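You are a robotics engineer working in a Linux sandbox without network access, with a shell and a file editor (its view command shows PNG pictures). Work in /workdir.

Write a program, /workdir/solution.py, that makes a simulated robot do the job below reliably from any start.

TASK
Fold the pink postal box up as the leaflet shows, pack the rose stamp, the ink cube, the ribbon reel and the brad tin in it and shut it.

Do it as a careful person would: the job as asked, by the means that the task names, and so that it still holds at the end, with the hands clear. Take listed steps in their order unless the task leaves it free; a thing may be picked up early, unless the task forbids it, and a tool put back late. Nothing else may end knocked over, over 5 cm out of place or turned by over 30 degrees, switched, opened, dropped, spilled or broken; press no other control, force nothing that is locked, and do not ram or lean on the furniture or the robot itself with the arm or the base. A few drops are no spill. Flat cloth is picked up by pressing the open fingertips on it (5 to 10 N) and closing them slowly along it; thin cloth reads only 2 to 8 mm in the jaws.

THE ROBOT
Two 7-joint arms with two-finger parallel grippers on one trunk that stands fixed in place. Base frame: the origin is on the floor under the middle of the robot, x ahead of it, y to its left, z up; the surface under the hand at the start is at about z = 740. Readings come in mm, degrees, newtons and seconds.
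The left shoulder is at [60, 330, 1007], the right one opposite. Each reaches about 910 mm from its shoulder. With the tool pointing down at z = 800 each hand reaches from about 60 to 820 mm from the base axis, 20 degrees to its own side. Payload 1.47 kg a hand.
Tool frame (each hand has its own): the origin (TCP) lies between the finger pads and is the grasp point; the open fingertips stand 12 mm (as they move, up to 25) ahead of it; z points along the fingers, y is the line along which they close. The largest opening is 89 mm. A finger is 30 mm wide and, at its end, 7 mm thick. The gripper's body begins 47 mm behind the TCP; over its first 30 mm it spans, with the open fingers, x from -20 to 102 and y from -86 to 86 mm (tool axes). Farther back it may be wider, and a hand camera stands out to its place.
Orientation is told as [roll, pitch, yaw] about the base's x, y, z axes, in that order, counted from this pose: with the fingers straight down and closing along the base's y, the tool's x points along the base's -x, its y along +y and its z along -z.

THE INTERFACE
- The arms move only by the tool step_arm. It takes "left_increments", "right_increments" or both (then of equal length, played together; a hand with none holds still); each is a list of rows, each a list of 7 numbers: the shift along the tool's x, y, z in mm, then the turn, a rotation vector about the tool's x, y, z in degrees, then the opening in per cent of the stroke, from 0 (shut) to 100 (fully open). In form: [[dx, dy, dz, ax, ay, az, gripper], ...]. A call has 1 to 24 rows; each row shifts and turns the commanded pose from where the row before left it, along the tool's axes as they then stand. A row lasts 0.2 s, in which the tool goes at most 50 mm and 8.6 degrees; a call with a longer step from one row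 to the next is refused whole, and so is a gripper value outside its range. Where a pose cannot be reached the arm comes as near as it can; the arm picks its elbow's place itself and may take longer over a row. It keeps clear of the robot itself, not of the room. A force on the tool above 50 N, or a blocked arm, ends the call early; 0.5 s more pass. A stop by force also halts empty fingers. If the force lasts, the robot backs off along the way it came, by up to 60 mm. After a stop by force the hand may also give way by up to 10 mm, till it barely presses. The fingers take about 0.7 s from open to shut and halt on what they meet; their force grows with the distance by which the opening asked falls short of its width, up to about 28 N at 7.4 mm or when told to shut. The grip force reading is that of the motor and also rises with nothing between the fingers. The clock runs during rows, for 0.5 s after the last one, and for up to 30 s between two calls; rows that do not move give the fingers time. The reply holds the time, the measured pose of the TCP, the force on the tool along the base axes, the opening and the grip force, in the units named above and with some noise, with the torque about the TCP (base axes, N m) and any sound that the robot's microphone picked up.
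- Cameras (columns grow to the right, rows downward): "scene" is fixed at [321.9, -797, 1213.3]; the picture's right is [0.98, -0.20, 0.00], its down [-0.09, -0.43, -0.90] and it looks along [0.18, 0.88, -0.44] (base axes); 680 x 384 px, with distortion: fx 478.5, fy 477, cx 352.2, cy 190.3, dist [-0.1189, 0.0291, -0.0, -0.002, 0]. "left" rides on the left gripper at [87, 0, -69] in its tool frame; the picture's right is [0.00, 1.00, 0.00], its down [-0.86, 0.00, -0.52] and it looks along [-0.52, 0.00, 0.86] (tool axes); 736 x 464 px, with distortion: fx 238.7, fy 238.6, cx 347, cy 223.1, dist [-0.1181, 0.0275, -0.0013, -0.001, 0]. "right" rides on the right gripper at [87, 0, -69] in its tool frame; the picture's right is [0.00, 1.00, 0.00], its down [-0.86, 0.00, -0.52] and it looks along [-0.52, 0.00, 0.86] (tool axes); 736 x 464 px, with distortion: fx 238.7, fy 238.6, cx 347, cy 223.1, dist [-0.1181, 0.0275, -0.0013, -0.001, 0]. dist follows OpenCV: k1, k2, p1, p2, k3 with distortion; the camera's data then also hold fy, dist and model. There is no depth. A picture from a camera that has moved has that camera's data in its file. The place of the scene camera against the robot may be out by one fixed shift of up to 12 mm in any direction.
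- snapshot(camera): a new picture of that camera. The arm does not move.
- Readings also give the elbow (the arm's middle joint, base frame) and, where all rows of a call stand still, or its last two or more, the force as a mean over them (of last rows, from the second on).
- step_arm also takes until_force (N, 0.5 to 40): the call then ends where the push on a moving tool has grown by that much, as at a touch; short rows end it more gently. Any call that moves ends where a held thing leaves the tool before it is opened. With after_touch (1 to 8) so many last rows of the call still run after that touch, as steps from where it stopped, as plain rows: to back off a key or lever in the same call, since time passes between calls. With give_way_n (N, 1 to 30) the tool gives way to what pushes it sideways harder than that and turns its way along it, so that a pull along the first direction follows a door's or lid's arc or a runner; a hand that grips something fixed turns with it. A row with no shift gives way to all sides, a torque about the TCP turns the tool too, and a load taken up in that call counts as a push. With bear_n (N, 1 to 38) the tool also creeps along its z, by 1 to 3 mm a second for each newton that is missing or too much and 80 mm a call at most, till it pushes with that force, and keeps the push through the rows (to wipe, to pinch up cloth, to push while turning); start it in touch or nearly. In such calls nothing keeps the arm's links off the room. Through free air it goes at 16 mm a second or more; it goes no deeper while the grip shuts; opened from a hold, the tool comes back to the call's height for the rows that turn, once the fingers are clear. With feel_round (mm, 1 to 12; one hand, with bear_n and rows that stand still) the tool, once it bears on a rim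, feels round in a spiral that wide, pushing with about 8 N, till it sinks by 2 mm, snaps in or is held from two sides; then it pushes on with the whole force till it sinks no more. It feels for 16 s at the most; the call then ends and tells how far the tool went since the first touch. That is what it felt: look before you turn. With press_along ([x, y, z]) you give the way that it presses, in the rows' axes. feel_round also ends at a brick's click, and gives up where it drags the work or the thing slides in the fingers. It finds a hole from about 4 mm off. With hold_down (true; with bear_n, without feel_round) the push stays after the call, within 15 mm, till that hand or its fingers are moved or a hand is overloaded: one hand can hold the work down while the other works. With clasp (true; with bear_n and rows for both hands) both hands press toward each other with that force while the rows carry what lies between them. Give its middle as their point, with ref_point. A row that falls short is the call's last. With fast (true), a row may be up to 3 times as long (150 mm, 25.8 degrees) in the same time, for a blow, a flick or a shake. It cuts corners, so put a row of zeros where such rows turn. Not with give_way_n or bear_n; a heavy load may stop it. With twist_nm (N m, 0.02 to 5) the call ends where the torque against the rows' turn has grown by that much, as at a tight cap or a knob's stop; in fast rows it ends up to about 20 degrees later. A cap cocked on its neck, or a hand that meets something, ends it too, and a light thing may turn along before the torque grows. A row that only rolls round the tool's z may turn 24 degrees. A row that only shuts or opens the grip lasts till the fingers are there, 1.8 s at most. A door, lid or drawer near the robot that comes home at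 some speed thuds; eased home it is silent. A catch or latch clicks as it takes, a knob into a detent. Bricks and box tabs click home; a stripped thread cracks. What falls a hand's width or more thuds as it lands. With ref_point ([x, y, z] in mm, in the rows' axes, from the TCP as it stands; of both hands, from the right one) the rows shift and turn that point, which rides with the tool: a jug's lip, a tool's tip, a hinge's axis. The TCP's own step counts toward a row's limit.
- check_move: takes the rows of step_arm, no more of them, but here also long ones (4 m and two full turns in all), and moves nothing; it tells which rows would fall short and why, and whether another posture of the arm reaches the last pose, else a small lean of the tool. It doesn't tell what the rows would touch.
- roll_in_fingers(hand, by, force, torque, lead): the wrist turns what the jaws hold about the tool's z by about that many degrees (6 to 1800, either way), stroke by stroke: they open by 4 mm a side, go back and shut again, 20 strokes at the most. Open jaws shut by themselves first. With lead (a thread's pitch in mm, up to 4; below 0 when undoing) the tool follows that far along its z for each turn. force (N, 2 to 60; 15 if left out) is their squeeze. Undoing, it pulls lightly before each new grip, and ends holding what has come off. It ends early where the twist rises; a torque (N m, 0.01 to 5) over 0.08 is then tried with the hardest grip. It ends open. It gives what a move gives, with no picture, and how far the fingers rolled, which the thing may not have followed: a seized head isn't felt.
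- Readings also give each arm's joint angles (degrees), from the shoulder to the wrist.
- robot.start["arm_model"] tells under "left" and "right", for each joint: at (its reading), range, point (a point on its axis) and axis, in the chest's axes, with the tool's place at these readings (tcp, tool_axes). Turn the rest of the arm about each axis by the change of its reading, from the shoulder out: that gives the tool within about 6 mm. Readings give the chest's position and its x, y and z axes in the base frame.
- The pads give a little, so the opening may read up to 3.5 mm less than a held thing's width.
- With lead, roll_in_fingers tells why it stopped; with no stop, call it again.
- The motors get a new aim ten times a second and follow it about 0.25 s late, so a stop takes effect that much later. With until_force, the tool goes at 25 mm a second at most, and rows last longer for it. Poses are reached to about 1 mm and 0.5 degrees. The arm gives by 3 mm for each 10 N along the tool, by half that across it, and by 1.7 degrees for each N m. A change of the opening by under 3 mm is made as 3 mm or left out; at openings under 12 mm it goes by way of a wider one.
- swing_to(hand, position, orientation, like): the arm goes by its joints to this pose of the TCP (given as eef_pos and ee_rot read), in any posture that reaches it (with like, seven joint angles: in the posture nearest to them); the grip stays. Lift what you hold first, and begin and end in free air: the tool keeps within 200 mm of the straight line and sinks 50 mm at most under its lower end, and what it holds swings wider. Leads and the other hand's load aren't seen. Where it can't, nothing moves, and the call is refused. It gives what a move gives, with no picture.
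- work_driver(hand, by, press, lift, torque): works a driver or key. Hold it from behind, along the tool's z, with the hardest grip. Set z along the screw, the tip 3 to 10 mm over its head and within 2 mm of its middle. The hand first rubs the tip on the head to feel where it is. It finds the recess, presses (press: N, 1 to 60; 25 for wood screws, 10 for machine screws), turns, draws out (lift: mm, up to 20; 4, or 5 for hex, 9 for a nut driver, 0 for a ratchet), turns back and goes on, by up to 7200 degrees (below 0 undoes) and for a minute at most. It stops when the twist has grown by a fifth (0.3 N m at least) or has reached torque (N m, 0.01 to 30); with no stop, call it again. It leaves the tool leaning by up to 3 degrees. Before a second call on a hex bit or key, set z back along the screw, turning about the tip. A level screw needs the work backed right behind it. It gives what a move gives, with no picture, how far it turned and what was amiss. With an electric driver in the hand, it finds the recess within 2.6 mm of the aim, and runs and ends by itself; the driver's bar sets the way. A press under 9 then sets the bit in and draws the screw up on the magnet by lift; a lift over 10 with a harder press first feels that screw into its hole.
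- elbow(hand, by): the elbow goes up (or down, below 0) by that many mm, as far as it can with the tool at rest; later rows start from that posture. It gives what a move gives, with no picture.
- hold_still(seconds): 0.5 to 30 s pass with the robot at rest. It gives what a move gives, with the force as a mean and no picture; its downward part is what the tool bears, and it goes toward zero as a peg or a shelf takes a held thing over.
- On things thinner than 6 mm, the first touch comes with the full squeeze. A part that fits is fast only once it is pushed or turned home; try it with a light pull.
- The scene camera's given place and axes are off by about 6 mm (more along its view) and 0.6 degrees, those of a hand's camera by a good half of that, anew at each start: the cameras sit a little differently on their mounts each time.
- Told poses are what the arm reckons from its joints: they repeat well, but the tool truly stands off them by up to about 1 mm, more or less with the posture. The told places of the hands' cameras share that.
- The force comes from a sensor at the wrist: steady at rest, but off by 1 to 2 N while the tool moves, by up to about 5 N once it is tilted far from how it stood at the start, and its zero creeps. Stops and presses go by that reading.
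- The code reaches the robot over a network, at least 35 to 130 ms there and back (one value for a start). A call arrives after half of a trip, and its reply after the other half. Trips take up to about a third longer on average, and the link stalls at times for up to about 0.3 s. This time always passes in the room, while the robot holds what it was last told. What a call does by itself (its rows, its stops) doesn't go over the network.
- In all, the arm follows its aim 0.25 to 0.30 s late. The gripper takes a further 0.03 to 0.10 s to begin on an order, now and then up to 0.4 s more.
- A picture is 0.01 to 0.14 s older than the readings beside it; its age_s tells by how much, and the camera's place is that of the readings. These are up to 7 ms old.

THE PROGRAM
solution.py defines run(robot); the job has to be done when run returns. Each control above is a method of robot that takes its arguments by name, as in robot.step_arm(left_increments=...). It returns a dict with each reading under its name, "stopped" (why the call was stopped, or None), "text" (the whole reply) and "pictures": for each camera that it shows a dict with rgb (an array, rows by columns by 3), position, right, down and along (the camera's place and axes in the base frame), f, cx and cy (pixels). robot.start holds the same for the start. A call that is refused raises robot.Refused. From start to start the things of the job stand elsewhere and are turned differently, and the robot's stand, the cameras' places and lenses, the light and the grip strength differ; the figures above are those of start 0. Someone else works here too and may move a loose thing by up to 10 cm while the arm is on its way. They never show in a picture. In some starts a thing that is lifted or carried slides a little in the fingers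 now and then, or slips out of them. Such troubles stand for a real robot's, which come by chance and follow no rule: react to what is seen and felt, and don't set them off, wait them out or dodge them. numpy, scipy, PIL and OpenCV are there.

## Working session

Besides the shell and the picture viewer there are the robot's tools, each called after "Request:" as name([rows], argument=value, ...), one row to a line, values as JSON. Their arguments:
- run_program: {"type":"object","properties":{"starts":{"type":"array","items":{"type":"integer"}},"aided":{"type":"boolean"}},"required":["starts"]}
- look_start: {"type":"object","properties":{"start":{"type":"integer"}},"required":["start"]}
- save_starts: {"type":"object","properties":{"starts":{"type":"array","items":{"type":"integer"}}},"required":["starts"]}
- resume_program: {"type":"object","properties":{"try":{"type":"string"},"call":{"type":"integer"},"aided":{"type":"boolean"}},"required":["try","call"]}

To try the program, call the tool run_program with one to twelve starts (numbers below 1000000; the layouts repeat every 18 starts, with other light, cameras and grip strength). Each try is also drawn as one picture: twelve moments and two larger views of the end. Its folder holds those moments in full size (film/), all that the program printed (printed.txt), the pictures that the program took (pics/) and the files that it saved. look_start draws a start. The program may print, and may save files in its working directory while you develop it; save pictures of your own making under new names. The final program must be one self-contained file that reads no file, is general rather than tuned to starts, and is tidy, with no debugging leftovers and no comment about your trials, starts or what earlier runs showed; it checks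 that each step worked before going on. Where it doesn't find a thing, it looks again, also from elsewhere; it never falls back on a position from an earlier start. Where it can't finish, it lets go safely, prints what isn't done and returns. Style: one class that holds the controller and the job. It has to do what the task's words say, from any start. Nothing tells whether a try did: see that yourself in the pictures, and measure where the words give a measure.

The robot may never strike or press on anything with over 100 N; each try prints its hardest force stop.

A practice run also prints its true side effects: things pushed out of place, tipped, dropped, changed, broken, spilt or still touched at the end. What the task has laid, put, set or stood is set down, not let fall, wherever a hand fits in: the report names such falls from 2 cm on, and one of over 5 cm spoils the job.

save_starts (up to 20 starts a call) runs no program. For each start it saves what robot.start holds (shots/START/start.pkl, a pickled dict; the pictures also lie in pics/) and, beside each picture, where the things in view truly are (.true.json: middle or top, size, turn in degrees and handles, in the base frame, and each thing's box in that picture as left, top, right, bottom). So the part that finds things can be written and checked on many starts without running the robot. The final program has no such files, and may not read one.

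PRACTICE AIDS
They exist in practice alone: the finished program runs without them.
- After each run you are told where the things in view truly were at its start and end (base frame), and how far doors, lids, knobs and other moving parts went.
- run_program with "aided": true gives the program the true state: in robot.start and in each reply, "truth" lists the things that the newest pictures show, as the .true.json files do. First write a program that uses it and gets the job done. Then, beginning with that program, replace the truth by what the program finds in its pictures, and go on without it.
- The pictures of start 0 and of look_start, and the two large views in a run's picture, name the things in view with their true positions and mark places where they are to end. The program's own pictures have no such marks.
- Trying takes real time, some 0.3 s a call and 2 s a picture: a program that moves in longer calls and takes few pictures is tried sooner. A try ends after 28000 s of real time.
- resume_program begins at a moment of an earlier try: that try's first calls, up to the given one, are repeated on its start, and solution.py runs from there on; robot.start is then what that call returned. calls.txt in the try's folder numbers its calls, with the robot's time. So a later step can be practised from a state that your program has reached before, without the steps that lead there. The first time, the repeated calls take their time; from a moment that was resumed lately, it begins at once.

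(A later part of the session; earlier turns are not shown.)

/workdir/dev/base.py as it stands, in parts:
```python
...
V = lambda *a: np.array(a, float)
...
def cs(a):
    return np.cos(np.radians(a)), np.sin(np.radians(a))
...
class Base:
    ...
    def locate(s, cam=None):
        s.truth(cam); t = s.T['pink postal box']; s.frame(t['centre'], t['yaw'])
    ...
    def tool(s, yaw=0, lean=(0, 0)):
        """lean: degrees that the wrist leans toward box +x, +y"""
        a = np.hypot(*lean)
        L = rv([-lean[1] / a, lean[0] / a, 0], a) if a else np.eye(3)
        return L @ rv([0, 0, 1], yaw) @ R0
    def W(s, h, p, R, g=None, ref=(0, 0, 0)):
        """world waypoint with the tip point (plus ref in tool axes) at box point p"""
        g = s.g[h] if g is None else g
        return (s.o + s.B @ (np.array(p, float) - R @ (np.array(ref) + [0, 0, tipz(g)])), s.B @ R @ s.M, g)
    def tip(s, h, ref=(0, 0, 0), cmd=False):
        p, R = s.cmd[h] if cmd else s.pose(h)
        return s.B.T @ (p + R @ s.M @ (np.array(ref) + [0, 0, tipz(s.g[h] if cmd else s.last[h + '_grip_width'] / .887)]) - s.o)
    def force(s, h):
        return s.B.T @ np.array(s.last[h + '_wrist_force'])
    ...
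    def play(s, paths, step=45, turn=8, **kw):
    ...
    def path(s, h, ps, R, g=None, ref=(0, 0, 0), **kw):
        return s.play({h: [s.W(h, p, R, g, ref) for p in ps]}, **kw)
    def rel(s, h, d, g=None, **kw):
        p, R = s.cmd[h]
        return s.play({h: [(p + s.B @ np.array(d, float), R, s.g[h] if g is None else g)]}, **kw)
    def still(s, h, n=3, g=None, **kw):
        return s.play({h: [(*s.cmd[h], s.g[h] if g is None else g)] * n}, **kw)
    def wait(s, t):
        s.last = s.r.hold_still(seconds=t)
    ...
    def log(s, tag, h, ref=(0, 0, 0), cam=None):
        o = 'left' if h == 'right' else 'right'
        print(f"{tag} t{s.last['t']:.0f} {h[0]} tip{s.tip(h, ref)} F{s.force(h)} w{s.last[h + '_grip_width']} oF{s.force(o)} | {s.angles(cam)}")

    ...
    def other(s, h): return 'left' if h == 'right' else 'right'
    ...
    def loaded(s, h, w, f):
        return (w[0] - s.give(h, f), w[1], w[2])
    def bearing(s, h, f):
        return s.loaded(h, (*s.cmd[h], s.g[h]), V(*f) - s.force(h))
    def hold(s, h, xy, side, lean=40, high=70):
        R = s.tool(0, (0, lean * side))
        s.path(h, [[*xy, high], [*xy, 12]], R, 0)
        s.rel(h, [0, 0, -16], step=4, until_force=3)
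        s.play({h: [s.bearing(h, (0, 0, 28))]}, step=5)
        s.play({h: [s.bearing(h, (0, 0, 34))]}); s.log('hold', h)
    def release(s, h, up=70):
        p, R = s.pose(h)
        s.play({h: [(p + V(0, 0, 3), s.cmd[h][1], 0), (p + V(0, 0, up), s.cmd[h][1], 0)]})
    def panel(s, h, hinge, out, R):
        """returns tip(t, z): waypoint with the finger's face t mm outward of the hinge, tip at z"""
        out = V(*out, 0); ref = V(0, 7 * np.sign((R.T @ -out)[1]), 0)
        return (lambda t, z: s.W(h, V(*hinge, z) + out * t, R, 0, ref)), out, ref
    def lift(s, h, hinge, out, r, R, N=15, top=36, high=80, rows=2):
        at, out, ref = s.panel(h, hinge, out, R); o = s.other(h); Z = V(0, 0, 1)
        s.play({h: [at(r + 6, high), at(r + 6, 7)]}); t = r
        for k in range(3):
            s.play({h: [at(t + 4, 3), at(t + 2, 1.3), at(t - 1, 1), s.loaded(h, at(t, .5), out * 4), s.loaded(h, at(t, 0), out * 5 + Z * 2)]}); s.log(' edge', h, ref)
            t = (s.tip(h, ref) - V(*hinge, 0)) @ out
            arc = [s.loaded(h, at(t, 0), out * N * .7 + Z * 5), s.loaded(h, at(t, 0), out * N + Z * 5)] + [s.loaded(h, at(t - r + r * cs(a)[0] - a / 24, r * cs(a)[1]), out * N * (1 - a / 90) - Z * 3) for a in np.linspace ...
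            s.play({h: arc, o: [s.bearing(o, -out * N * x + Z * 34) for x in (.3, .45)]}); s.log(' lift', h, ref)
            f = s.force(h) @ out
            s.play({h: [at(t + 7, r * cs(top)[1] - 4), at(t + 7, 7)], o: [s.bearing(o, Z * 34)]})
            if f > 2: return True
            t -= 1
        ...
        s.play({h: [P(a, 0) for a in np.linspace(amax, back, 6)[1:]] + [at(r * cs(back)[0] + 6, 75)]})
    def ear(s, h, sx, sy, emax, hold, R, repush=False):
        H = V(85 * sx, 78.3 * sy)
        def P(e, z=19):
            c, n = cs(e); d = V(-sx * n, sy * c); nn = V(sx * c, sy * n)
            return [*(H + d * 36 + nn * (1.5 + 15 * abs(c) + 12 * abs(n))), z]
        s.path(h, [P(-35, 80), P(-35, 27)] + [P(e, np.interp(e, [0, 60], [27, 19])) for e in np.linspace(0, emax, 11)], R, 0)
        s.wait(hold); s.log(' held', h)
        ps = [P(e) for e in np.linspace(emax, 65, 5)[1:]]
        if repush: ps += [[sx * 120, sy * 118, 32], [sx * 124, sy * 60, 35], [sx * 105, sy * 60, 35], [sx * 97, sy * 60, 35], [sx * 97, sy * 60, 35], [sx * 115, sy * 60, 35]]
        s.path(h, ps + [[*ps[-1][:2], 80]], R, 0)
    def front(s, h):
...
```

Request:
run_program(starts=[0,5,17], aided=true)

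```text
start 0: the program ran to its end; ended at 51 s after 57 calls; force stops 0; side effects: none; picture: runs/025_start0/film.png
truly, at the start (base frame, mm): pink postal box middle [439.0, -4.0, 741.0], turned -164.0 degrees; rose stamp middle [595.0, 272.0, 750.0], turned 115.0 degrees; pink postal box inside top [440.0, -6.0, 743.0], turned -164.0 degrees; ink cube middle [636.0, 68.0, 750.0], turned -111.0 degrees; ribbon reel middle [673.0, -29.0, 750.0], turned 141.0 degrees; brad tin middle [655.0, -295.0, 750.0], turned -135.0 degrees; pink postal box back wall middle [469.0, -107.0, 741.0], turned to -0.0 degrees (shut 90.0, open 0.0); pink postal box right back ear middle [366.0, -137.0, 741.0], turned to 0.0 degrees (shut 90.0, open 0.0); pink postal box lid middle [498.0, -205.0, 741.0], turned to 0.0 degrees (shut 90.0, open 0.0); pink postal box right lid wing middle [406.0, -235.0, 741.0], turned to 0.0 degrees (shut 90.0, open 0.0); pink postal box inner wall middle [393.0, 154.0, 741.0], turned to -0.0 degrees (shut 90.0, open 0.0); pink postal box left back ear middle [572.0, -77.0, 741.0], turned to 0.0 degrees (shut 90.0, open 0.0); pink postal box right side middle [336.0, -34.0, 741.0], turned to -0.0 degrees (shut 90.0, open 0.0); pink postal box wall top middle [401.0, 126.0, 741.0], turned to -0.0 degrees (shut 90.0, open 0.0); pink postal box left front ear middle [511.0, 129.0, 741.0], turned to -0.0 degrees (shut 90.0, open 0.0); pink postal box left lid wing middle [592.0, -181.0, 741.0], turned to 0.0 degrees (shut 90.0, open 0.0)
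truly, at the end (base frame, mm): pink postal box middle [438.0, -4.0, 741.0], turned -164.0 degrees; rose stamp middle [595.0, 272.0, 750.0], turned 115.0 degrees; pink postal box inside top [439.0, -6.0, 743.0], turned -164.0 degrees; ink cube middle [636.0, 68.0, 750.0], turned -111.0 degrees; ribbon reel middle [673.0, -29.0, 750.0], turned 141.0 degrees; brad tin middle [655.0, -295.0, 750.0], turned -135.0 degrees; pink postal box left side middle [541.0, 25.0, 742.0], turned to 0.7 degrees (shut 90.0, open 0.0); pink postal box left back ear middle [570.0, -77.0, 742.0], turned to 0.0 degrees (shut 90.0, open 0.0); pink postal box front wall middle [409.0, 99.0, 742.0], turned to 0.0 degrees (shut 90.0, open 0.0); pink postal box wall top middle [401.0, 127.0, 742.0], turned to -0.0 degrees (shut 90.0, open 0.0); pink postal box inner wall middle [393.0, 154.0, 742.0], turned to -0.0 degrees (shut 90.0, open 0.0); pink postal box back wall middle [468.0, -107.0, 741.0], turned to 0.0 degrees (shut 90.0, open 0.0); pink postal box left front ear middle [512.0, 129.0, 742.0], turned to 0.0 degrees (shut 90.0, open 0.0); pink postal box right front ear middle [306.0, 70.0, 742.0], turned to 0.0 degrees (shut 90.0, open 0.0); pink postal box right side middle [335.0, -34.0, 742.0], turned to 0.0 degrees (shut 90.0, open 0.0); pink postal box left lid wing middle [590.0, -182.0, 742.0], turned to 0.0 degrees (shut 90.0, open 0.0)
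truly, parts that move: pink postal box back wall turns from 90 (shut) to 0 (open) degrees: -0 at the start, -0 to -0 on the way, 0 at the end; pink postal box right back ear turns from 90 (shut) to 0 (open) degrees: 0 at the start, 0 to 0 on the way, 0 at the end; pink postal box lid turns from 90 (shut) to 0 (open) degrees: 0 at the start, 0 to 0 on the way, 0 at the end; pink postal box right lid wing turns from 90 (shut) to 0 (open) degrees: 0 at the start, 0 to 0 on the way, 0 at the end; pink postal box inner wall turns from 90 (shut) to 0 (open) degrees: -0 at the start, -0 to -0 on the way, -0 at the end; pink postal box left back ear turns from 90 (shut) to 0 (open) degrees: 0 at the start, 0 to 0 on the way, 0 at the end; pink postal box right side turns from 90 (shut) to 0 (open) degrees: -0 at the start, -0 to 9.6 on the way, 0 at the end; pink postal box wall top turns from 90 (shut) to 0 (open) degrees: -0 at the start, -0 to -0 on the way, -0 at the end
pad
hold t10 l tip[-0.4 44.9  5. ] F[ 1.1 -4.6 30. ] w0.0 oF[ 0.2  0.2 -0.2] |  box 440,-5,741 -164 t0
 down t57.1 z0.6 N-0.1 Z2.4 h30  
 edge t50.1 z0.7 N6.6 Z2.6 h30  
 0 t50.0 z0.7 N6.6 Z1.8 h30  
 1 t50.0 z0.8 N6.6 Z0.2 h30  
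 2 t49.8 z2.3 N5.7 Z-0.5 h30 rs=2 
 3 t49.6 z3.1 N5.9 Z-1.0 h30 rs=3 
 4 t49.5 z4.2 N5.3 Z-1.2 h30 rs=4 
 5 t49.2 z5.2 N5.0 Z-1.6 h30 rs=5 
 6 t49.3 z6.7 N5.2 Z-1.9 h30 rs=7 
 7 t49.1 z7.5 N5.2 Z-1.7 h30 rs=8 
 8 t48.7 z8.8 N5.3 Z-2.0 h30 rs=9 
 down t57.4 z0.6 N-0.2 Z1.2 h30  
 edge t49.9 z0.6 N4.6 Z1.9 h31  
 0 t49.5 z0.7 N7.3 Z2.9 h31  
STOP stopped in row 3 (right hand): the held thing left the tool; the commanded pose is now the measured one
 1 t48.4 z0.8 N0.9 Z1.0 h4  
 2 t48.5 z1.5 N0.6 Z0.0 h4  
 3 t48.5 z2.8 N-0.3 Z0.2 h3 ls=1 
 4 t48.3 z3.7 N-0.3 Z0.2 h3 ls=1 
 5 t48.2 z4.7 N-0.2 Z0.3 h3 ls=1 
 6 t49.3 z5.7 N0.2 Z0.2 h3 ls=1 
 7 t49.1 z6.6 N0.0 Z0.1 h3 ls=1 
 8 t49.2 z8.8 N-0.1 Z0.4 h3 ls=1

start 5: the program ran to its end; ended at 54 s after 57 calls; force stops 0; side effects: none; picture: runs/025_start5/film.png
truly, at the start (base frame, mm): pink postal box middle [452.0, 7.0, 741.0], turned -178.0 degrees; rose stamp middle [657.0, 87.0, 750.0], turned -90.0 degrees; pink postal box inside top [453.0, 6.0, 743.0], turned -178.0 degrees; ink cube middle [667.0, -120.0, 750.0], turned -166.0 degrees; ribbon reel middle [646.0, -192.0, 750.0], turned -149.0 degrees; brad tin middle [603.0, -330.0, 750.0], turned -7.0 degrees; pink postal box lid flap middle [465.0, -299.0, 741.0], turned to 0.0 degrees (shut 90.0, open 0.0); pink postal box inner wall middle [446.0, 172.0, 741.0], turned to -0.0 degrees (shut 90.0, open 0.0); pink postal box wall top middle [447.0, 143.0, 741.0], turned to -0.0 degrees (shut 90.0, open 0.0); pink postal box left lid wing middle [557.0, -201.0, 741.0], turned to 0.0 degrees (shut 90.0, open 0.0); pink postal box lid middle [461.0, -202.0, 741.0], turned to 0.0 degrees (shut 90.0, open 0.0); pink postal box front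 wall middle [448.0, 114.0, 741.0], turned to -0.0 degrees (shut 90.0, open 0.0); feed table middle [454.0, 330.0, 765.0], turned -90.0 degrees; pink postal box right front ear middle [341.0, 110.0, 741.0], turned to -0.0 degrees (shut 90.0, open 0.0); pink postal box left front ear middle [555.0, 119.0, 741.0], turned to -0.0 degrees (shut 90.0, open 0.0); pink postal box right lid wing middle [364.0, -209.0, 741.0], turned to 0.0 degrees (shut 90.0, open 0.0)
truly, at the end (base frame, mm): pink postal box middle [452.0, 9.0, 741.0], turned -178.0 degrees; rose stamp middle [657.0, 87.0, 750.0], turned -90.0 degrees; pink postal box inside top [452.0, 8.0, 743.0], turned -178.0 degrees; ink cube middle [667.0, -120.0, 750.0], turned -166.0 degrees; ribbon reel middle [646.0, -192.0, 750.0], turned -149.0 degrees; brad tin middle [603.0, -330.0, 750.0], turned -7.0 degrees; pink postal box front wall middle [448.0, 117.0, 742.0], turned to 0.0 degrees (shut 90.0, open 0.0); pink postal box left side middle [559.0, 13.0, 742.0], turned to 0.0 degrees (shut 90.0, open 0.0); pink postal box wall top middle [447.0, 145.0, 742.0], turned to -0.0 degrees (shut 90.0, open 0.0); pink postal box left back ear middle [563.0, -93.0, 742.0], turned to 0.0 degrees (shut 90.0, open 0.0); pink postal box inner wall middle [446.0, 174.0, 742.0], turned to -0.0 degrees (shut 90.0, open 0.0); pink postal box right front ear middle [341.0, 113.0, 742.0], turned to 0.0 degrees (shut 90.0, open 0.0); pink postal box left front ear middle [555.0, 121.0, 742.0], turned to 0.0 degrees (shut 90.0, open 0.0); pink postal box right side middle [345.0, 5.0, 742.0], turned to 0.2 degrees (shut 90.0, open 0.0); pink postal box back wall middle [456.0, -98.0, 742.0], turned to 0.0 degrees (shut 90.0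, open 0.0); pink postal box left lid wing middle [557.0, -199.0, 742.0], turned to -0.0 degrees (shut 90.0, open 0.0)
truly, parts that move: pink postal box lid flap turns from 90 (shut) to 0 (open) degrees: 0 at the start, 0 to 0 on the way, 0 at the end; pink postal box inner wall turns from 90 (shut) to 0 (open) degrees: -0 at the start, -0 to -0 on the way, -0 at the end; pink postal box wall top turns from 90 (shut) to 0 (open) degrees: -0 at the start, -0 to -0 on the way, -0 at the end; pink postal box left lid wing turns from 90 (shut) to 0 (open) degrees: 0 at the start, 0 to 0 on the way, -0 at the end; pink postal box lid turns from 90 (shut) to 0 (open) degrees: 0 at the start, 0 to 0 on the way, 0 at the end; pink postal box front wall turns from 90 (shut) to 0 (open) degrees: -0 at the start, -0 to -0 on the way, 0 at the end; pink postal box right front ear turns from 90 (shut) to 0 (open) degrees: -0 at the start, -0 to -0 on the way, 0 at the end; pink postal box left front ear turns from 90 (shut) to 0 (open) degrees: -0 at the start, -0 to -0 on the way, 0 at the end
back
hold t11 l tip[-0.3 44.9  5.1] F[ 2.  -5.9 27.9] w0.0 oF[-0.  -0.1  0. ] |  box 453,7,741 -178 t0
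 down t56.3 z0.1 N-0.3 Z1.1 h28  
 edge t49.7 z0.2 N4.9 Z1.8 h28  
 0 t49.4 z0.2 N5.6 Z0.2 h28  
 1 t49.2 z1.0 N5.5 Z-0.5 h28 rs=1 
 2 t48.8 z2.5 N5.6 Z-0.8 h29 rs=3 
 3 t48.9 z3.3 N4.6 Z-1.0 h29 rs=4 
 4 t48.7 z4.5 N4.2 Z-1.4 h29 rs=5 
 5 t48.5 z6.2 N3.9 Z-1.7 h29 rs=6 
 6 t45.4 z8.9 N0.2 Z-0.2 h29  
 7 t46.0 z9.8 N-0.1 Z-0.1 h29  
 8 t45.5 z11.1 N-0.0 Z-0.1 h29  
 down t57.1 z0.5 N0.1 Z-0.1 h29  
 edge t50.5 z1.2 N5.6 Z0.1 h29 ls=1 
 0 t49.9 z0.4 N7.5 Z0.8 h29  
 1 t49.7 z1.1 N7.9 Z-0.4 h30 ls=1 
 2 t49.5 z1.9 N7.8 Z-0.6 h29 ls=2 
 3 t49.5 z2.3 N6.6 Z-0.5 h30 ls=2 
 4 t49.2 z3.3 N6.6 Z-0.9 h30 ls=3 
 5 t49.0 z4.5 N6.7 Z-1.4 h30 ls=5 
 6 t48.6 z6.0 N6.8 Z-1.6 h30 ls=6 
 7 t48.5 z6.3 N6.9 Z-1.5 h30 ls=7 
 8 t48.2 z7.6 N5.7 Z-1.6 h30 ls=8

start 17: the program ran to its end; ended at 54 s after 40 calls; force stops 0; side effects: none; picture: runs/025_start17/film.png
truly, at the start (base frame, mm): pink postal box middle [414.0, 24.0, 741.0], turned -171.0 degrees; rose stamp middle [601.0, -68.0, 750.0], turned 28.0 degrees; pink postal box inside top [415.0, 23.0, 743.0], turned -171.0 degrees; ink cube middle [623.0, 87.0, 750.0], turned 8.0 degrees; ribbon reel middle [641.0, -158.0, 750.0], turned 55.0 degrees; brad tin middle [613.0, -347.0, 750.0], turned 116.0 degrees; pink postal box lid flap middle [464.0, -278.0, 741.0], turned to 0.0 degrees (shut 90.0, open 0.0); pink postal box lid middle [448.0, -182.0, 741.0], turned to 0.0 degrees (shut 90.0, open 0.0); pink postal box right lid wing middle [353.0, -201.0, 741.0], turned to 0.0 degrees (shut 90.0, open 0.0); pink postal box front wall middle [397.0, 130.0, 741.0], turned to -0.0 degrees (shut 90.0, open 0.0); pink postal box wall top middle [393.0, 159.0, 741.0], turned to -0.0 degrees (shut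 90.0, open 0.0); pink postal box inner wall middle [388.0, 187.0, 741.0], turned to -0.0 degrees (shut 90.0, open 0.0); pink postal box left lid wing middle [544.0, -170.0, 741.0], turned to 0.0 degrees (shut 90.0, open 0.0); pink postal box right front ear middle [292.0, 113.0, 741.0], turned to -0.0 degrees (shut 90.0, open 0.0); pink postal box back wall middle [432.0, -82.0, 741.0], turned to -0.0 degrees (shut 90.0, open 0.0); pink postal box left front ear middle [503.0, 148.0, 741.0], turned to -0.0 degrees (shut 90.0, open 0.0)
truly, at the end (base frame, mm): pink postal box middle [414.0, 24.0, 741.0], turned -171.0 degrees; rose stamp middle [601.0, -68.0, 750.0], turned 28.0 degrees; pink postal box inside top [415.0, 23.0, 743.0], turned -171.0 degrees; ink cube middle [651.0, 39.0, 750.0], turned 7.0 degrees; ribbon reel middle [641.0, -158.0, 750.0], turned 55.0 degrees; brad tin middle [613.0, -347.0, 750.0], turned 116.0 degrees; pink postal box left side middle [520.0, 42.0, 741.0], turned to -0.0 degrees (shut 90.0, open 0.0); pink postal box left front ear middle [503.0, 148.0, 741.0], turned to -0.0 degrees (shut 90.0, open 0.0); pink postal box left back ear middle [537.0, -64.0, 741.0], turned to 0.0 degrees (shut 90.0, open 0.0); pink postal box front wall middle [397.0, 130.0, 741.0], turned to -0.0 degrees (shut 90.0, open 0.0); pink postal box wall top middle [393.0, 159.0, 741.0], turned to -0.0 degrees (shut 90.0, open 0.0); pink postal box back wall middle [432.0, -82.0, 741.0], turned to -0.0 degrees (shut 90.0, open 0.0); pink postal box inner wall middle [388.0, 187.0, 741.0], turned to -0.0 degrees (shut 90.0, open 0.0); pink postal box left lid wing middle [544.0, -170.0, 741.0], turned to 0.0 degrees (shut 90.0, open 0.0); pink postal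 box right side middle [309.0, 7.0, 741.0], turned to -0.0 degrees (shut 90.0, open 0.0); pink postal box lid middle [448.0, -182.0, 741.0], turned to 0.0 degrees (shut 90.0, open 0.0)
truly, parts that move: pink postal box lid flap turns from 90 (shut) to 0 (open) degrees: 0 at the start, 0 to 0 on the way, 0 at the end; pink postal box lid turns from 90 (shut) to 0 (open) degrees: 0 at the start, 0 to 0 on the way, 0 at the end; pink postal box right lid wing turns from 90 (shut) to 0 (open) degrees: 0 at the start, 0 to 0 on the way, 0 at the end; pink postal box front wall turns from 90 (shut) to 0 (open) degrees: -0 at the start, -0 to -0 on the way, -0 at the end; pink postal box wall top turns from 90 (shut) to 0 (open) degrees: -0 at the start, -0 to -0 on the way, -0 at the end; pink postal box inner wall turns from 90 (shut) to 0 (open) degrees: -0 at the start, -0 to -0 on the way, -0 at the end; pink postal box left lid wing turns from 90 (shut) to 0 (open) degrees: 0 at the start, 0 to 0 on the way, 0 at the end; pink postal box right front ear turns from 90 (shut) to 0 (open) degrees: -0 at the start, -0 to -0 on the way, -0 at the end
shape
(0, 0) box0.00 d-1.40 F0.4 d-1.40 F5.4
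(0, -5) box0.61 d-1.72 F1.0 d-1.82 F3.6
(0, -10) box1.22 d-1.46 F0.1 d-1.86 F2.7
(0, -20) box2.39 d-2.12 F0.2 d-2.32 F3.5
(0, -30) box3.50 d-1.72 F0.3 d-2.72 F3.9
(0, -42) box4.68 d-1.78 F0.0 d-2.45 F3.7
(0, 5) box0.61 d-1.72 F0.7 d-1.82 F3.6
(0, 0) box0.00 d-1.60 F1.5 d-1.60 F5.6
(-5, 0) box1.31 d-1.31 F0.7 d-1.42 F5.0
(-10, 0) box2.60 d-1.43 F0.6 d-1.43 F5.0
(-20, 0) box5.13 d-1.32 F1.6 d-1.32 F5.6
(-35, 0) box8.60 d-1.40 F0.7 d-1.40 F5.1
(5, 0) box1.31 d-1.52 F-0.1 d-1.62 F4.5
```

```bash
cd /workdir
python3 - <<'EOF'
import re
s = open('dev/base.py').read()
a = s.index("    def lift("); b = s.index("    def ear(")
s = s[:a] + '''    def lift(s, h, hinge, out, r, R, N=13, top=30, high=80):
        at, out, ref = s.panel(h, hinge, out, R); o = s.other(h); Z = V(0, 0, 1)
        where = lambda: ((s.tip(h, ref) - V(*hinge, 0)) @ out, s.tip(h, ref)[2])
        s.play({h: [at(r + 7, high), at(r + 7, 8), at(r + 7, 3.5), at(r + 7, 3.5)]}); f0 = s.force(h)
        for z in (-.5, -2, -3.5):
            s.play({h: [at(r + 7, z)] * 2}, step=3)
            if (s.force(h) - f0)[2] > 1: break
        z = where()[1]
        for t in (r - 1, r - 3.5, r - 6):
            s.play({h: [s.loaded(h, at(t + 3, z), Z * 3), s.loaded(h, at(t, z), out * 2 + Z * 3), s.loaded(h, at(t, z), out * 5 + Z * 3)]})
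            if (s.force(h) - f0) @ out > 3.5: break
        t = where()[0]; print(f' edge z{z:.1f} t{t:.1f} z{where()[1]:.1f}', s.force(h) - f0)
        def arc(a):
            c, n = cs(a); T = min(200, 11 * a) / r
            return s.loaded(h, at(t - r + (r - .7) * c, z + r * n), (out * c + Z * n) * N + (out * n - Z * c) * T)
        s.play({h: [s.loaded(h, at(t, z), out * N * .7 + Z * 3), s.loaded(h, at(t - .7, z), out * N + Z * 3)] + [arc(a) for a in np.linspace(0, top, 5)[1:]], o: [s.bearing(o, -out * N * x + Z * 34) for x in (.3, .45)]}); s.log(' lift', h, ref)
        s.play({h: [at(t + 7, r * cs(top)[1] - 4), at(t + 7, 7)], o: [s.bearing(o, Z * 34)]})
    def sweep(s, h, hinge, out, r, R, amax, hold, deep=9, back=55, r2=None):
        at, out, ref = s.panel(h, hinge, out, R); r2 = r2 or r - 13
        def P(a, lead):
            c, n = cs(a)
            if a <= 90: return at(r * c + 1.5 * n - lead, max(2.5, 1.5 + r * n - np.interp(a, [0, 40, 90], [6, 7, deep])))
            q = np.interp(a, [90, 110], [r - deep, r2])
            return at(q * c + (1.5 - lead) * n, 1.5 + q * n - (1.5 - lead) * c)
        lead = lambda a: np.interp(a, [6, 30, 60], [4, 6, 2])
        s.play({h: [at(r + 5, 3)] + [P(a, lead(a)) for a in [10, 20, 30, 40, 50]]}); s.log(' half', h, ref)
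        if s.force(h) @ out < 1.5: return False
        s.play({h: [P(a, lead(a)) for a in [62, 75, 90, *np.linspace(90, amax, int((amax - 90) / 12) + 2)[1:]]]})
        s.wait(hold); s.log(' held', h, ref)
        s.play({h: [P(a, 0) for a in np.linspace(amax, back, 6)[1:]] + [at(r * cs(back)[0] + 6, 75)]})
        return True
''' + s[b:]
s = s.replace("""        s.play({h: [s.bearing(h, (0, 0, 34))]}); s.log('hold', h)""", """        for _ in range(2): s.play({h: [s.bearing(h, (0, 0, 34))]})
        s.log('hold', h)""")
open('dev/base.py', 'w').write(s)
EOF
cat > dev/e.py <<'EOF'
def job(b, robot, F, K):
    R = b.tool(-90); R0_ = b.tool(0)
    b.play({F: [b.W(F, [0, 25, 120], b.tool(0, (0, 40)), 0)], K: [b.W(K, [-150, -40, 120], R, 0)]})
    b.hold(F, (0, 25), 1)
    for sx in (-1, 1):
        b.locate()
        if sx > 0: b.path(K, [[-120, -100, 90], [120, -100, 90]], R)
        for k in range(3):
            b.lift(K, (81.5 * sx, -35), (sx, 0), 51, R); b.locate()
            if b.sweep(K, (81.5 * sx, -42), (sx, 0), 51, R, 141, 6): break
        else: return
        b.log('SIDE', K)
    for sx in (1, -1):
        b.locate(); b.ear(K, sx, -1, 158, 4, b.tool(0, (0, -10))); b.log('EAR', K)
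    b.locate(); b.hold(K, (0, -40), -1, high=90); b.release(F, 90)
    for sx in (1, -1):
        b.locate(); b.ear(F, sx, 1, 155, 4, b.tool(0, (0, 10)), True); b.log('EAR', F)
    b.locate()
    b.lift(F, (0, 81.5), (0, 1), 106, R0_, N=8, top=24)
    b.log('FRONT', F, cam='all'); b.locate()
    b.front(F)
    b.still(F, 2, g=40); b.rel(F, [0, 0, 90]); b.log('END', F, cam='all')
EOF
cat dev/base.py dev/e.py > solution.py && python3 dev/mock.py 0
```

```text
mock ok 73 calls 139 s; last: END t139 l tip[ -0.   78.  110.1] F[ 4.1 -7.4  6. ] w35.4800
```

Request:
run_program(starts=[0,5], aided=true)

```text
start 0: the program ran to its end; ended at 136 s after 77 calls; force stops 0; side effects: kit box is still touched; picture: runs/026_start0/film.png
truly, at the start (base frame, mm): pink postal box middle [439.0, -4.0, 741.0], turned -164.0 degrees; rose stamp middle [595.0, 272.0, 750.0], turned 115.0 degrees; pink postal box inside top [440.0, -6.0, 743.0], turned -164.0 degrees; ink cube middle [636.0, 68.0, 750.0], turned -111.0 degrees; ribbon reel middle [673.0, -29.0, 750.0], turned 141.0 degrees; brad tin middle [655.0, -295.0, 750.0], turned -135.0 degrees; pink postal box back wall middle [469.0, -107.0, 741.0], turned to -0.0 degrees (shut 90.0, open 0.0); pink postal box right back ear middle [366.0, -137.0, 741.0], turned to 0.0 degrees (shut 90.0, open 0.0); pink postal box lid middle [498.0, -205.0, 741.0], turned to 0.0 degrees (shut 90.0, open 0.0); pink postal box right lid wing middle [406.0, -235.0, 741.0], turned to 0.0 degrees (shut 90.0, open 0.0); pink postal box inner wall middle [393.0, 154.0, 741.0], turned to -0.0 degrees (shut 90.0, open 0.0); pink postal box left back ear middle [572.0, -77.0, 741.0], turned to 0.0 degrees (shut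 90.0, open 0.0); pink postal box right side middle [336.0, -34.0, 741.0], turned to -0.0 degrees (shut 90.0, open 0.0); pink postal box wall top middle [401.0, 126.0, 741.0], turned to -0.0 degrees (shut 90.0, open 0.0); pink postal box left front ear middle [511.0, 129.0, 741.0], turned to -0.0 degrees (shut 90.0, open 0.0); pink postal box left lid wing middle [592.0, -181.0, 741.0], turned to 0.0 degrees (shut 90.0, open 0.0)
truly, at the end (base frame, mm): pink postal box middle [438.0, -5.0, 741.0], turned -164.0 degrees; rose stamp middle [595.0, 272.0, 750.0], turned 115.0 degrees; pink postal box inside top [438.0, -6.0, 743.0], turned -164.0 degrees; ink cube middle [636.0, 68.0, 750.0], turned -111.0 degrees; ribbon reel middle [673.0, -29.0, 750.0], turned 141.0 degrees; brad tin middle [655.0, -295.0, 750.0], turned -135.0 degrees; pink postal box back wall middle [467.0, -108.0, 742.0], turned to 0.4 degrees (shut 90.0, open 0.0); pink postal box right back ear middle [404.0, -97.0, 771.0], turned to 87.5 degrees (shut 90.0, open 0.0); pink postal box left back ear middle [519.0, -65.0, 774.0], turned to 87.4 degrees (shut 90.0, open 0.0); pink postal box right side middle [355.0, -28.0, 767.0], turned to 80.5 degrees (shut 90.0, open 0.0); pink postal box left side middle [524.0, 19.0, 766.0], turned to 71.9 degrees (shut 90.0, open 0.0); pink postal box left front ear middle [476.0, 89.0, 775.0], turned to 85.2 degrees (shut 90.0, open 0.0); pink postal box right front ear middle [361.0, 58.0, 771.0], turned to 83.2 degrees (shut 90.0, open 0.0); pink postal box front wall middle [409.0, 99.0, 741.0], turned to -0.0 degrees (shut 90.0, open 0.0); pink postal box lid middle [494.0, -206.0, 742.0], turned to -0.4 degrees (shut 90.0, open 0.0); pink postal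 box wall top middle [401.0, 126.0, 742.0], turned to 0.0 degrees (shut 90.0, open 0.0)
truly, parts that move: pink postal box back wall turns from 90 (shut) to 0 (open) degrees: -0 at the start, -0 to 0.4 on the way, 0.4 at the end; pink postal box right back ear turns from 90 (shut) to 0 (open) degrees: 0 at the start, -5.1 to 151.8 on the way, 87.5 at the end; pink postal box lid turns from 90 (shut) to 0 (open) degrees: 0 at the start, -0.4 to 0 on the way, -0.4 at the end; pink postal box right lid wing turns from 90 (shut) to 0 (open) degrees: 0 at the start, 0 to 0 on the way, 0 at the end; pink postal box inner wall turns from 90 (shut) to 0 (open) degrees: -0 at the start, -0 to -0 on the way, 0 at the end; pink postal box left back ear turns from 90 (shut) to 0 (open) degrees: 0 at the start, -3.2 to 152.4 on the way, 87.4 at the end; pink postal box right side turns from 90 (shut) to 0 (open) degrees: -0 at the start, -0 to 137.1 on the way, 80.5 at the end; pink postal box wall top turns from 90 (shut) to 0 (open) degrees: -0 at the start, -0 to -0 on the way, 0 at the end
 0.2  1.2 31.1] | lbe=88 lfe=85 ls=72 rbe=88 rs=76 box 438,-5,741 -164 t0
 held t105 l tip[-48.2  50.7  32.6] F[0.4 0.3 0.6] w0.0 oF[ 0.2  1.3 31.3] | lbe=88 lfe=85 ls=72 rbe=88 rfe=145 rs=75 box 438,-5,741 -164 t0
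EAR t108 l tip[-112.3   58.1   92.2] F[0.4 0.2 0.8] w0.0 oF[ 0.2  0.7 31.2] | lbe=88 lfe=85 ls=72 rbe=88 rfe=83 rs=80 box 438,-5,741 -164 t0
 edge z9.2 t93.9 z21.8 [-0.1  0.1  0.3]
 lift t119 l tip[  3.4 157.9  66. ] F[-0.2 -0.   0.1] w0.0 oF[ 0.5 -1.3 33.2] | lbe=88 lfe=85 ls=72 rbe=88 rfe=83 rs=80 box 438,-5,741 -164 t0
FRONT t120 l tip[  5.  185.9  18.9] F[-0.2 -0.  -0.1] w0.0 oF[ 1.4 -0.8 32.8] | lbe=88 lfe=85 ls=72 rbe=88 rfe=83 rs=80 box 438,-5,741 -164 t0
 up t123 l tip[  3.   89.1 109.2] F[-0.   0.2  0.1] w0.0 oF[ 1.6 -0.3 32.7] | lbe=88 lfe=85 ls=72 rbe=88 rfe=83 rs=80 box 438,-5,741 -164 t0
 roll 40 t124 l tip[  2.2  54.5 102.6] F[-0.3  0.2  0.3] w0.0 oF[ 1.6 -0.5 32.9] | lbe=88 lfe=85 ls=72 rbe=88 rfe=83 rs=80 box 438,-5,741 -164 t0
 roll 70 t125 l tip[ 2.9 41.4 86.9] F[-0.2  0.4  0.6] w0.0 oF[ 1.  -1.2 32.9] | lbe=88 lfe=85 ls=72 rbe=88 rfe=83 rs=80 box 438,-5,741 -164 t0
 open t127 l tip[ 2.1 70.5 86.4] F[-0.2 -0.1  0.3] w45.6 oF[ 0.6 -1.1 33.5] | lbe=88 lfe=85 ls=72 rbe=88 rfe=83 rs=80 box 438,-5,741 -164 t0
 roll 90 t128 l tip[ 2.9 68.2 72.9] F[-0.3 -0.1  0.4] w45.6 oF[ 0.9 -1.  33. ] | lbe=87 lfe=85 ls=72 rbe=88 rfe=83 rs=80 box 438,-5,741 -164 t0
 roll 110 t129 l tip[ 3.3 66.8 62.7] F[0.1 0.3 0.5] w42.5 oF[ 0.6 -0.8 33.2] | lbe=87 lfe=85 ls=72 rbe=88 rfe=83 rs=80 box 438,-5,741 -164 t0
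 roll 135 t130 l tip[ 3.4 66.  49.1] F[-0.2  0.2  0.5] w33.5 oF[ 1.  -0.7 33.3] | lbe=87 lfe=85 ls=72 rbe=88 rfe=83 rs=80 box 438,-5,741 -164 t0
 roll 155 t131 l tip[ 3.5 68.1 39.9] F[-0.2  0.1  0.9] w24.5 oF[ 0.8 -1.2 33.3] | lbe=87 lfe=85 ls=72 rbe=88 rfe=83 rs=80 box 438,-5,741 -164 t0
 near t132 l tip[ 3.2 71.5 34.6] F[0.  0.1 0.4] w15.5 oF[ 0.5 -1.  33.3] | lbe=87 lfe=85 ls=72 rbe=88 rfe=83 rs=80 box 438,-5,741 -164 t0
 shut t134 l tip[ 3.6 74.3 34.1] F[-0.4  0.2  0.5] w0.0 oF[ 1.1 -1.  33. ] | lbe=87 lfe=85 ls=72 rbe=88 rfe=83 rs=80 box 438,-5,741 -164 t0
7, 63.6, 66.2, 130.5, -35.6, 27.8, -160.8]
right_elbow: [273.0, -505.9, 1118.2]
left joints allow a turn about the tool's z of: [30.0, -350.0]
chest position: [-0.5, -0.2, 1007.1]
chest axes: [[1.0, 0.0, 0.0005], [0.0, 1.0, 0.0], [-0.0005, 0.0, 1.0]]
END t136 l tip[  1.2  75.6 124.4] F[-0.5 -0.2 -0.1] w36.0 oF[ 1.1 -1.3 32.9] | lbe=87 lfe=85 ls=72 rbe=88 rfe=83 rs=80 box 438,-5,741 -164 t0

start 5: the program ran to its end; ended at 151 s after 83 calls; force stops 0; side effects: kit box is still touched; picture: runs/026_start5/film.png
truly, at the start (base frame, mm): pink postal box middle [452.0, 7.0, 741.0], turned -178.0 degrees; rose stamp middle [657.0, 87.0, 750.0], turned -90.0 degrees; pink postal box inside top [453.0, 6.0, 743.0], turned -178.0 degrees; ink cube middle [667.0, -120.0, 750.0], turned -166.0 degrees; ribbon reel middle [646.0, -192.0, 750.0], turned -149.0 degrees; brad tin middle [603.0, -330.0, 750.0], turned -7.0 degrees; pink postal box lid flap middle [465.0, -299.0, 741.0], turned to 0.0 degrees (shut 90.0, open 0.0); pink postal box inner wall middle [446.0, 172.0, 741.0], turned to -0.0 degrees (shut 90.0, open 0.0); pink postal box wall top middle [447.0, 143.0, 741.0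], turned to -0.0 degrees (shut 90.0, open 0.0); pink postal box left lid wing middle [557.0, -201.0, 741.0], turned to 0.0 degrees (shut 90.0, open 0.0); pink postal box lid middle [461.0, -202.0, 741.0], turned to 0.0 degrees (shut 90.0, open 0.0); pink postal box front wall middle [448.0, 114.0, 741.0], turned to -0.0 degrees (shut 90.0, open 0.0); feed table middle [454.0, 330.0, 765.0], turned -90.0 degrees; pink postal box right front ear middle [341.0, 110.0, 741.0], turned to -0.0 degrees (shut 90.0, open 0.0); pink postal box left front ear middle [555.0, 119.0, 741.0], turned to -0.0 degrees (shut 90.0, open 0.0); pink postal box right lid wing middle [364.0, -209.0, 741.0], turned to 0.0 degrees (shut 90.0, open 0.0)
truly, at the end (base frame, mm): pink postal box middle [453.0, 8.0, 741.0], turned -178.0 degrees; rose stamp middle [657.0, 87.0, 750.0], turned -90.0 degrees; pink postal box inside top [453.0, 7.0, 743.0], turned -178.0 degrees; ink cube middle [667.0, -120.0, 750.0], turned -166.0 degrees; ribbon reel middle [646.0, -192.0, 750.0], turned -149.0 degrees; brad tin middle [603.0, -330.0, 750.0], turned -7.0 degrees; pink postal box back wall middle [456.0, -99.0, 742.0], turned to 0.4 degrees (shut 90.0, open 0.0); pink postal box right back ear middle [398.0, -72.0, 771.0], turned to 88.5 degrees (shut 90.0, open 0.0); pink postal box left back ear middle [517.0, -69.0, 774.0], turned to 87.9 degrees (shut 90.0, open 0.0); pink postal box right side middle [367.0, 6.0, 767.0], turned to 80.5 degrees (shut 90.0, open 0.0); pink postal box left side middle [542.0, 11.0, 766.0], turned to 72.8 degrees (shut 90.0, open 0.0); pink postal box left front ear middle [511.0, 91.0, 775.0], turned to 85.2 degrees (shut 90.0, open 0.0); pink postal box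 right front ear middle [393.0, 88.0, 771.0], turned to 83.7 degrees (shut 90.0, open 0.0); pink postal box front wall middle [449.0, 116.0, 742.0], turned to 0.0 degrees (shut 90.0, open 0.0); pink postal box lid middle [460.0, -201.0, 742.0], turned to -0.4 degrees (shut 90.0, open 0.0); pink postal box wall top middle [449.0, 144.0, 742.0], turned to -0.0 degrees (shut 90.0, open 0.0)
truly, parts that move: pink postal box lid flap turns from 90 (shut) to 0 (open) degrees: 0 at the start, 0 to 0 on the way, 0 at the end; pink postal box inner wall turns from 90 (shut) to 0 (open) degrees: -0 at the start, -0 to -0 on the way, -0 at the end; pink postal box wall top turns from 90 (shut) to 0 (open) degrees: -0 at the start, -0 to -0 on the way, -0 at the end; pink postal box left lid wing turns from 90 (shut) to 0 (open) degrees: 0 at the start, 0 to 0 on the way, 0 at the end; pink postal box lid turns from 90 (shut) to 0 (open) degrees: 0 at the start, -0.4 to 0 on the way, -0.4 at the end; pink postal box front wall turns from 90 (shut) to 0 (open) degrees: -0 at the start, -0 to 0.1 on the way, 0 at the end; pink postal box right front ear turns from 90 (shut) to 0 (open) degrees: -0 at the start, -5.1 to 145.3 on the way, 83.7 at the end; pink postal box left front ear turns from 90 (shut) to 0 (open) degrees: -0 at the start, -4.5 to 148.2 on the way, 85.2 at the end
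0.4 -0.7] w0.0 oF[ 1.   0.9 31.3] | lbe=88 lfe=85 ls=73 rbe=88 rs=76 box 453,8,741 -178 t0
 held t117 l tip[-49.6  50.9  34.4] F[ 0.9  0.9 -0.6] w0.0 oF[ 0.9  0.5 31.6] | lbe=88 lfe=85 ls=73 rbe=88 rfe=145 rs=75 box 453,8,741 -178 t0
EAR t120 l tip[-113.8   57.4   93.3] F[ 0.3  0.6 -0.8] w0.0 oF[-0.2 -0.8 31.8] | lbe=88 lfe=85 ls=73 rbe=88 rfe=84 rs=81 box 453,8,741 -178 t0
 edge z10.4 t93.4 z24.5 [-0.  -0.1  0. ]
 lift t132 l tip[  2.4 156.3  68.4] F[0.  0.3 0. ] w0.0 oF[-0.8 -2.2 32.7] | lbe=88 lfe=85 ls=73 rbe=88 rfe=84 rs=80 box 453,8,741 -178 t0
FRONT t133 l tip[  4.2 183.8  21.4] F[ 0.2 -0.3  0.5] w0.0 oF[-0.  -0.4 34.3] | lbe=88 lfe=85 ls=73 rbe=88 rfe=84 rs=80 box 453,8,741 -178 t0
 up t136 l tip[  1.3  88.6 110.7] F[0.1 0.3 0.1] w0.0 oF[ 0.4 -0.1 33.8] | lbe=88 lfe=85 ls=73 rbe=88 rfe=84 rs=80 box 453,8,741 -178 t0
 roll 40 t138 l tip[  0.8  55.  103.8] F[0.1 0.1 0.2] w0.0 oF[ 0.2 -0.1 34. ] | lbe=88 lfe=85 ls=73 rbe=88 rfe=84 rs=80 box 453,8,741 -178 t0
 roll 70 t139 l tip[ 0.8 40.4 87.9] F[0.1 0.3 0.2] w0.0 oF[ 0.2 -0.1 33.9] | lbe=88 lfe=85 ls=73 rbe=88 rfe=84 rs=80 box 453,8,741 -178 t0
 open t140 l tip[ 0.9 70.3 87.3] F[-0.  -0.1 -0.1] w45.6 oF[ 0.4 -0.2 33.8] | lbe=88 lfe=85 ls=73 rbe=88 rfe=84 rs=80 box 453,8,741 -178 t0
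 roll 90 t142 l tip[ 1.6 67.7 74.6] F[ 0.1 -0.   0.2] w45.6 oF[ 0.3 -0.  33.8] | lbe=88 lfe=85 ls=73 rbe=88 rfe=84 rs=80 box 453,8,741 -178 t0
 roll 110 t143 l tip[ 1.4 66.2 64.3] F[ 0.3 -0.   0.2] w42.3 oF[ 0.3 -0.3 34. ] | lbe=88 lfe=85 ls=73 rbe=88 rfe=84 rs=80 box 453,8,741 -178 t0
 roll 135 t144 l tip[ 1.3 65.6 50.4] F[0.2 0.1 0.3] w33.6 oF[ 0.3 -0.1 33.7] | lbe=88 lfe=85 ls=73 rbe=88 rfe=84 rs=80 box 453,8,741 -178 t0
 roll 155 t145 l tip[ 1.9 68.  41.7] F[ 0.2 -0.1  0.1] w24.4 oF[ 0.7  0.2 33.4] | lbe=88 lfe=85 ls=73 rbe=88 rfe=84 rs=80 box 453,8,741 -178 t0
 near t147 l tip[ 2.3 71.6 36. ] F[-0.1  0.3  0.2] w14.3 oF[ 0.3 -0.3 34. ] | lbe=88 lfe=85 ls=73 rbe=88 rfe=84 rs=80 box 453,8,741 -178 t0
 shut t148 l tip[ 1.6 74.1 36.8] F[ 0.1 -0.   0.2] w0.0 oF[ 0.3 -0.2 33.9] | lbe=88 lfe=85 ls=73 rbe=88 rfe=84 rs=80 box 453,8,741 -178 t0
 -61.7, -117.6, 135.0, -50.6, 13.8, -136.4]
right_elbow: [273.9, -501.0, 1124.0]
left joints allow a turn about the tool's z of: [70.0, -310.0]
chest position: [-0.5, 0.1, 1007.0]
chest axes: [[1.0, 0.0, 0.0005], [0.0, 1.0, 0.0], [-0.0005, 0.0, 1.0]]
END t150 l tip[  0.4  75.2 125.8] F[-0.1  0.1  0.1] w36.1 oF[ 0.3 -0.5 34.2] | lbe=88 lfe=85 ls=73 rbe=88 rfe=84 rs=80 box 453,8,741 -178 t0
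```

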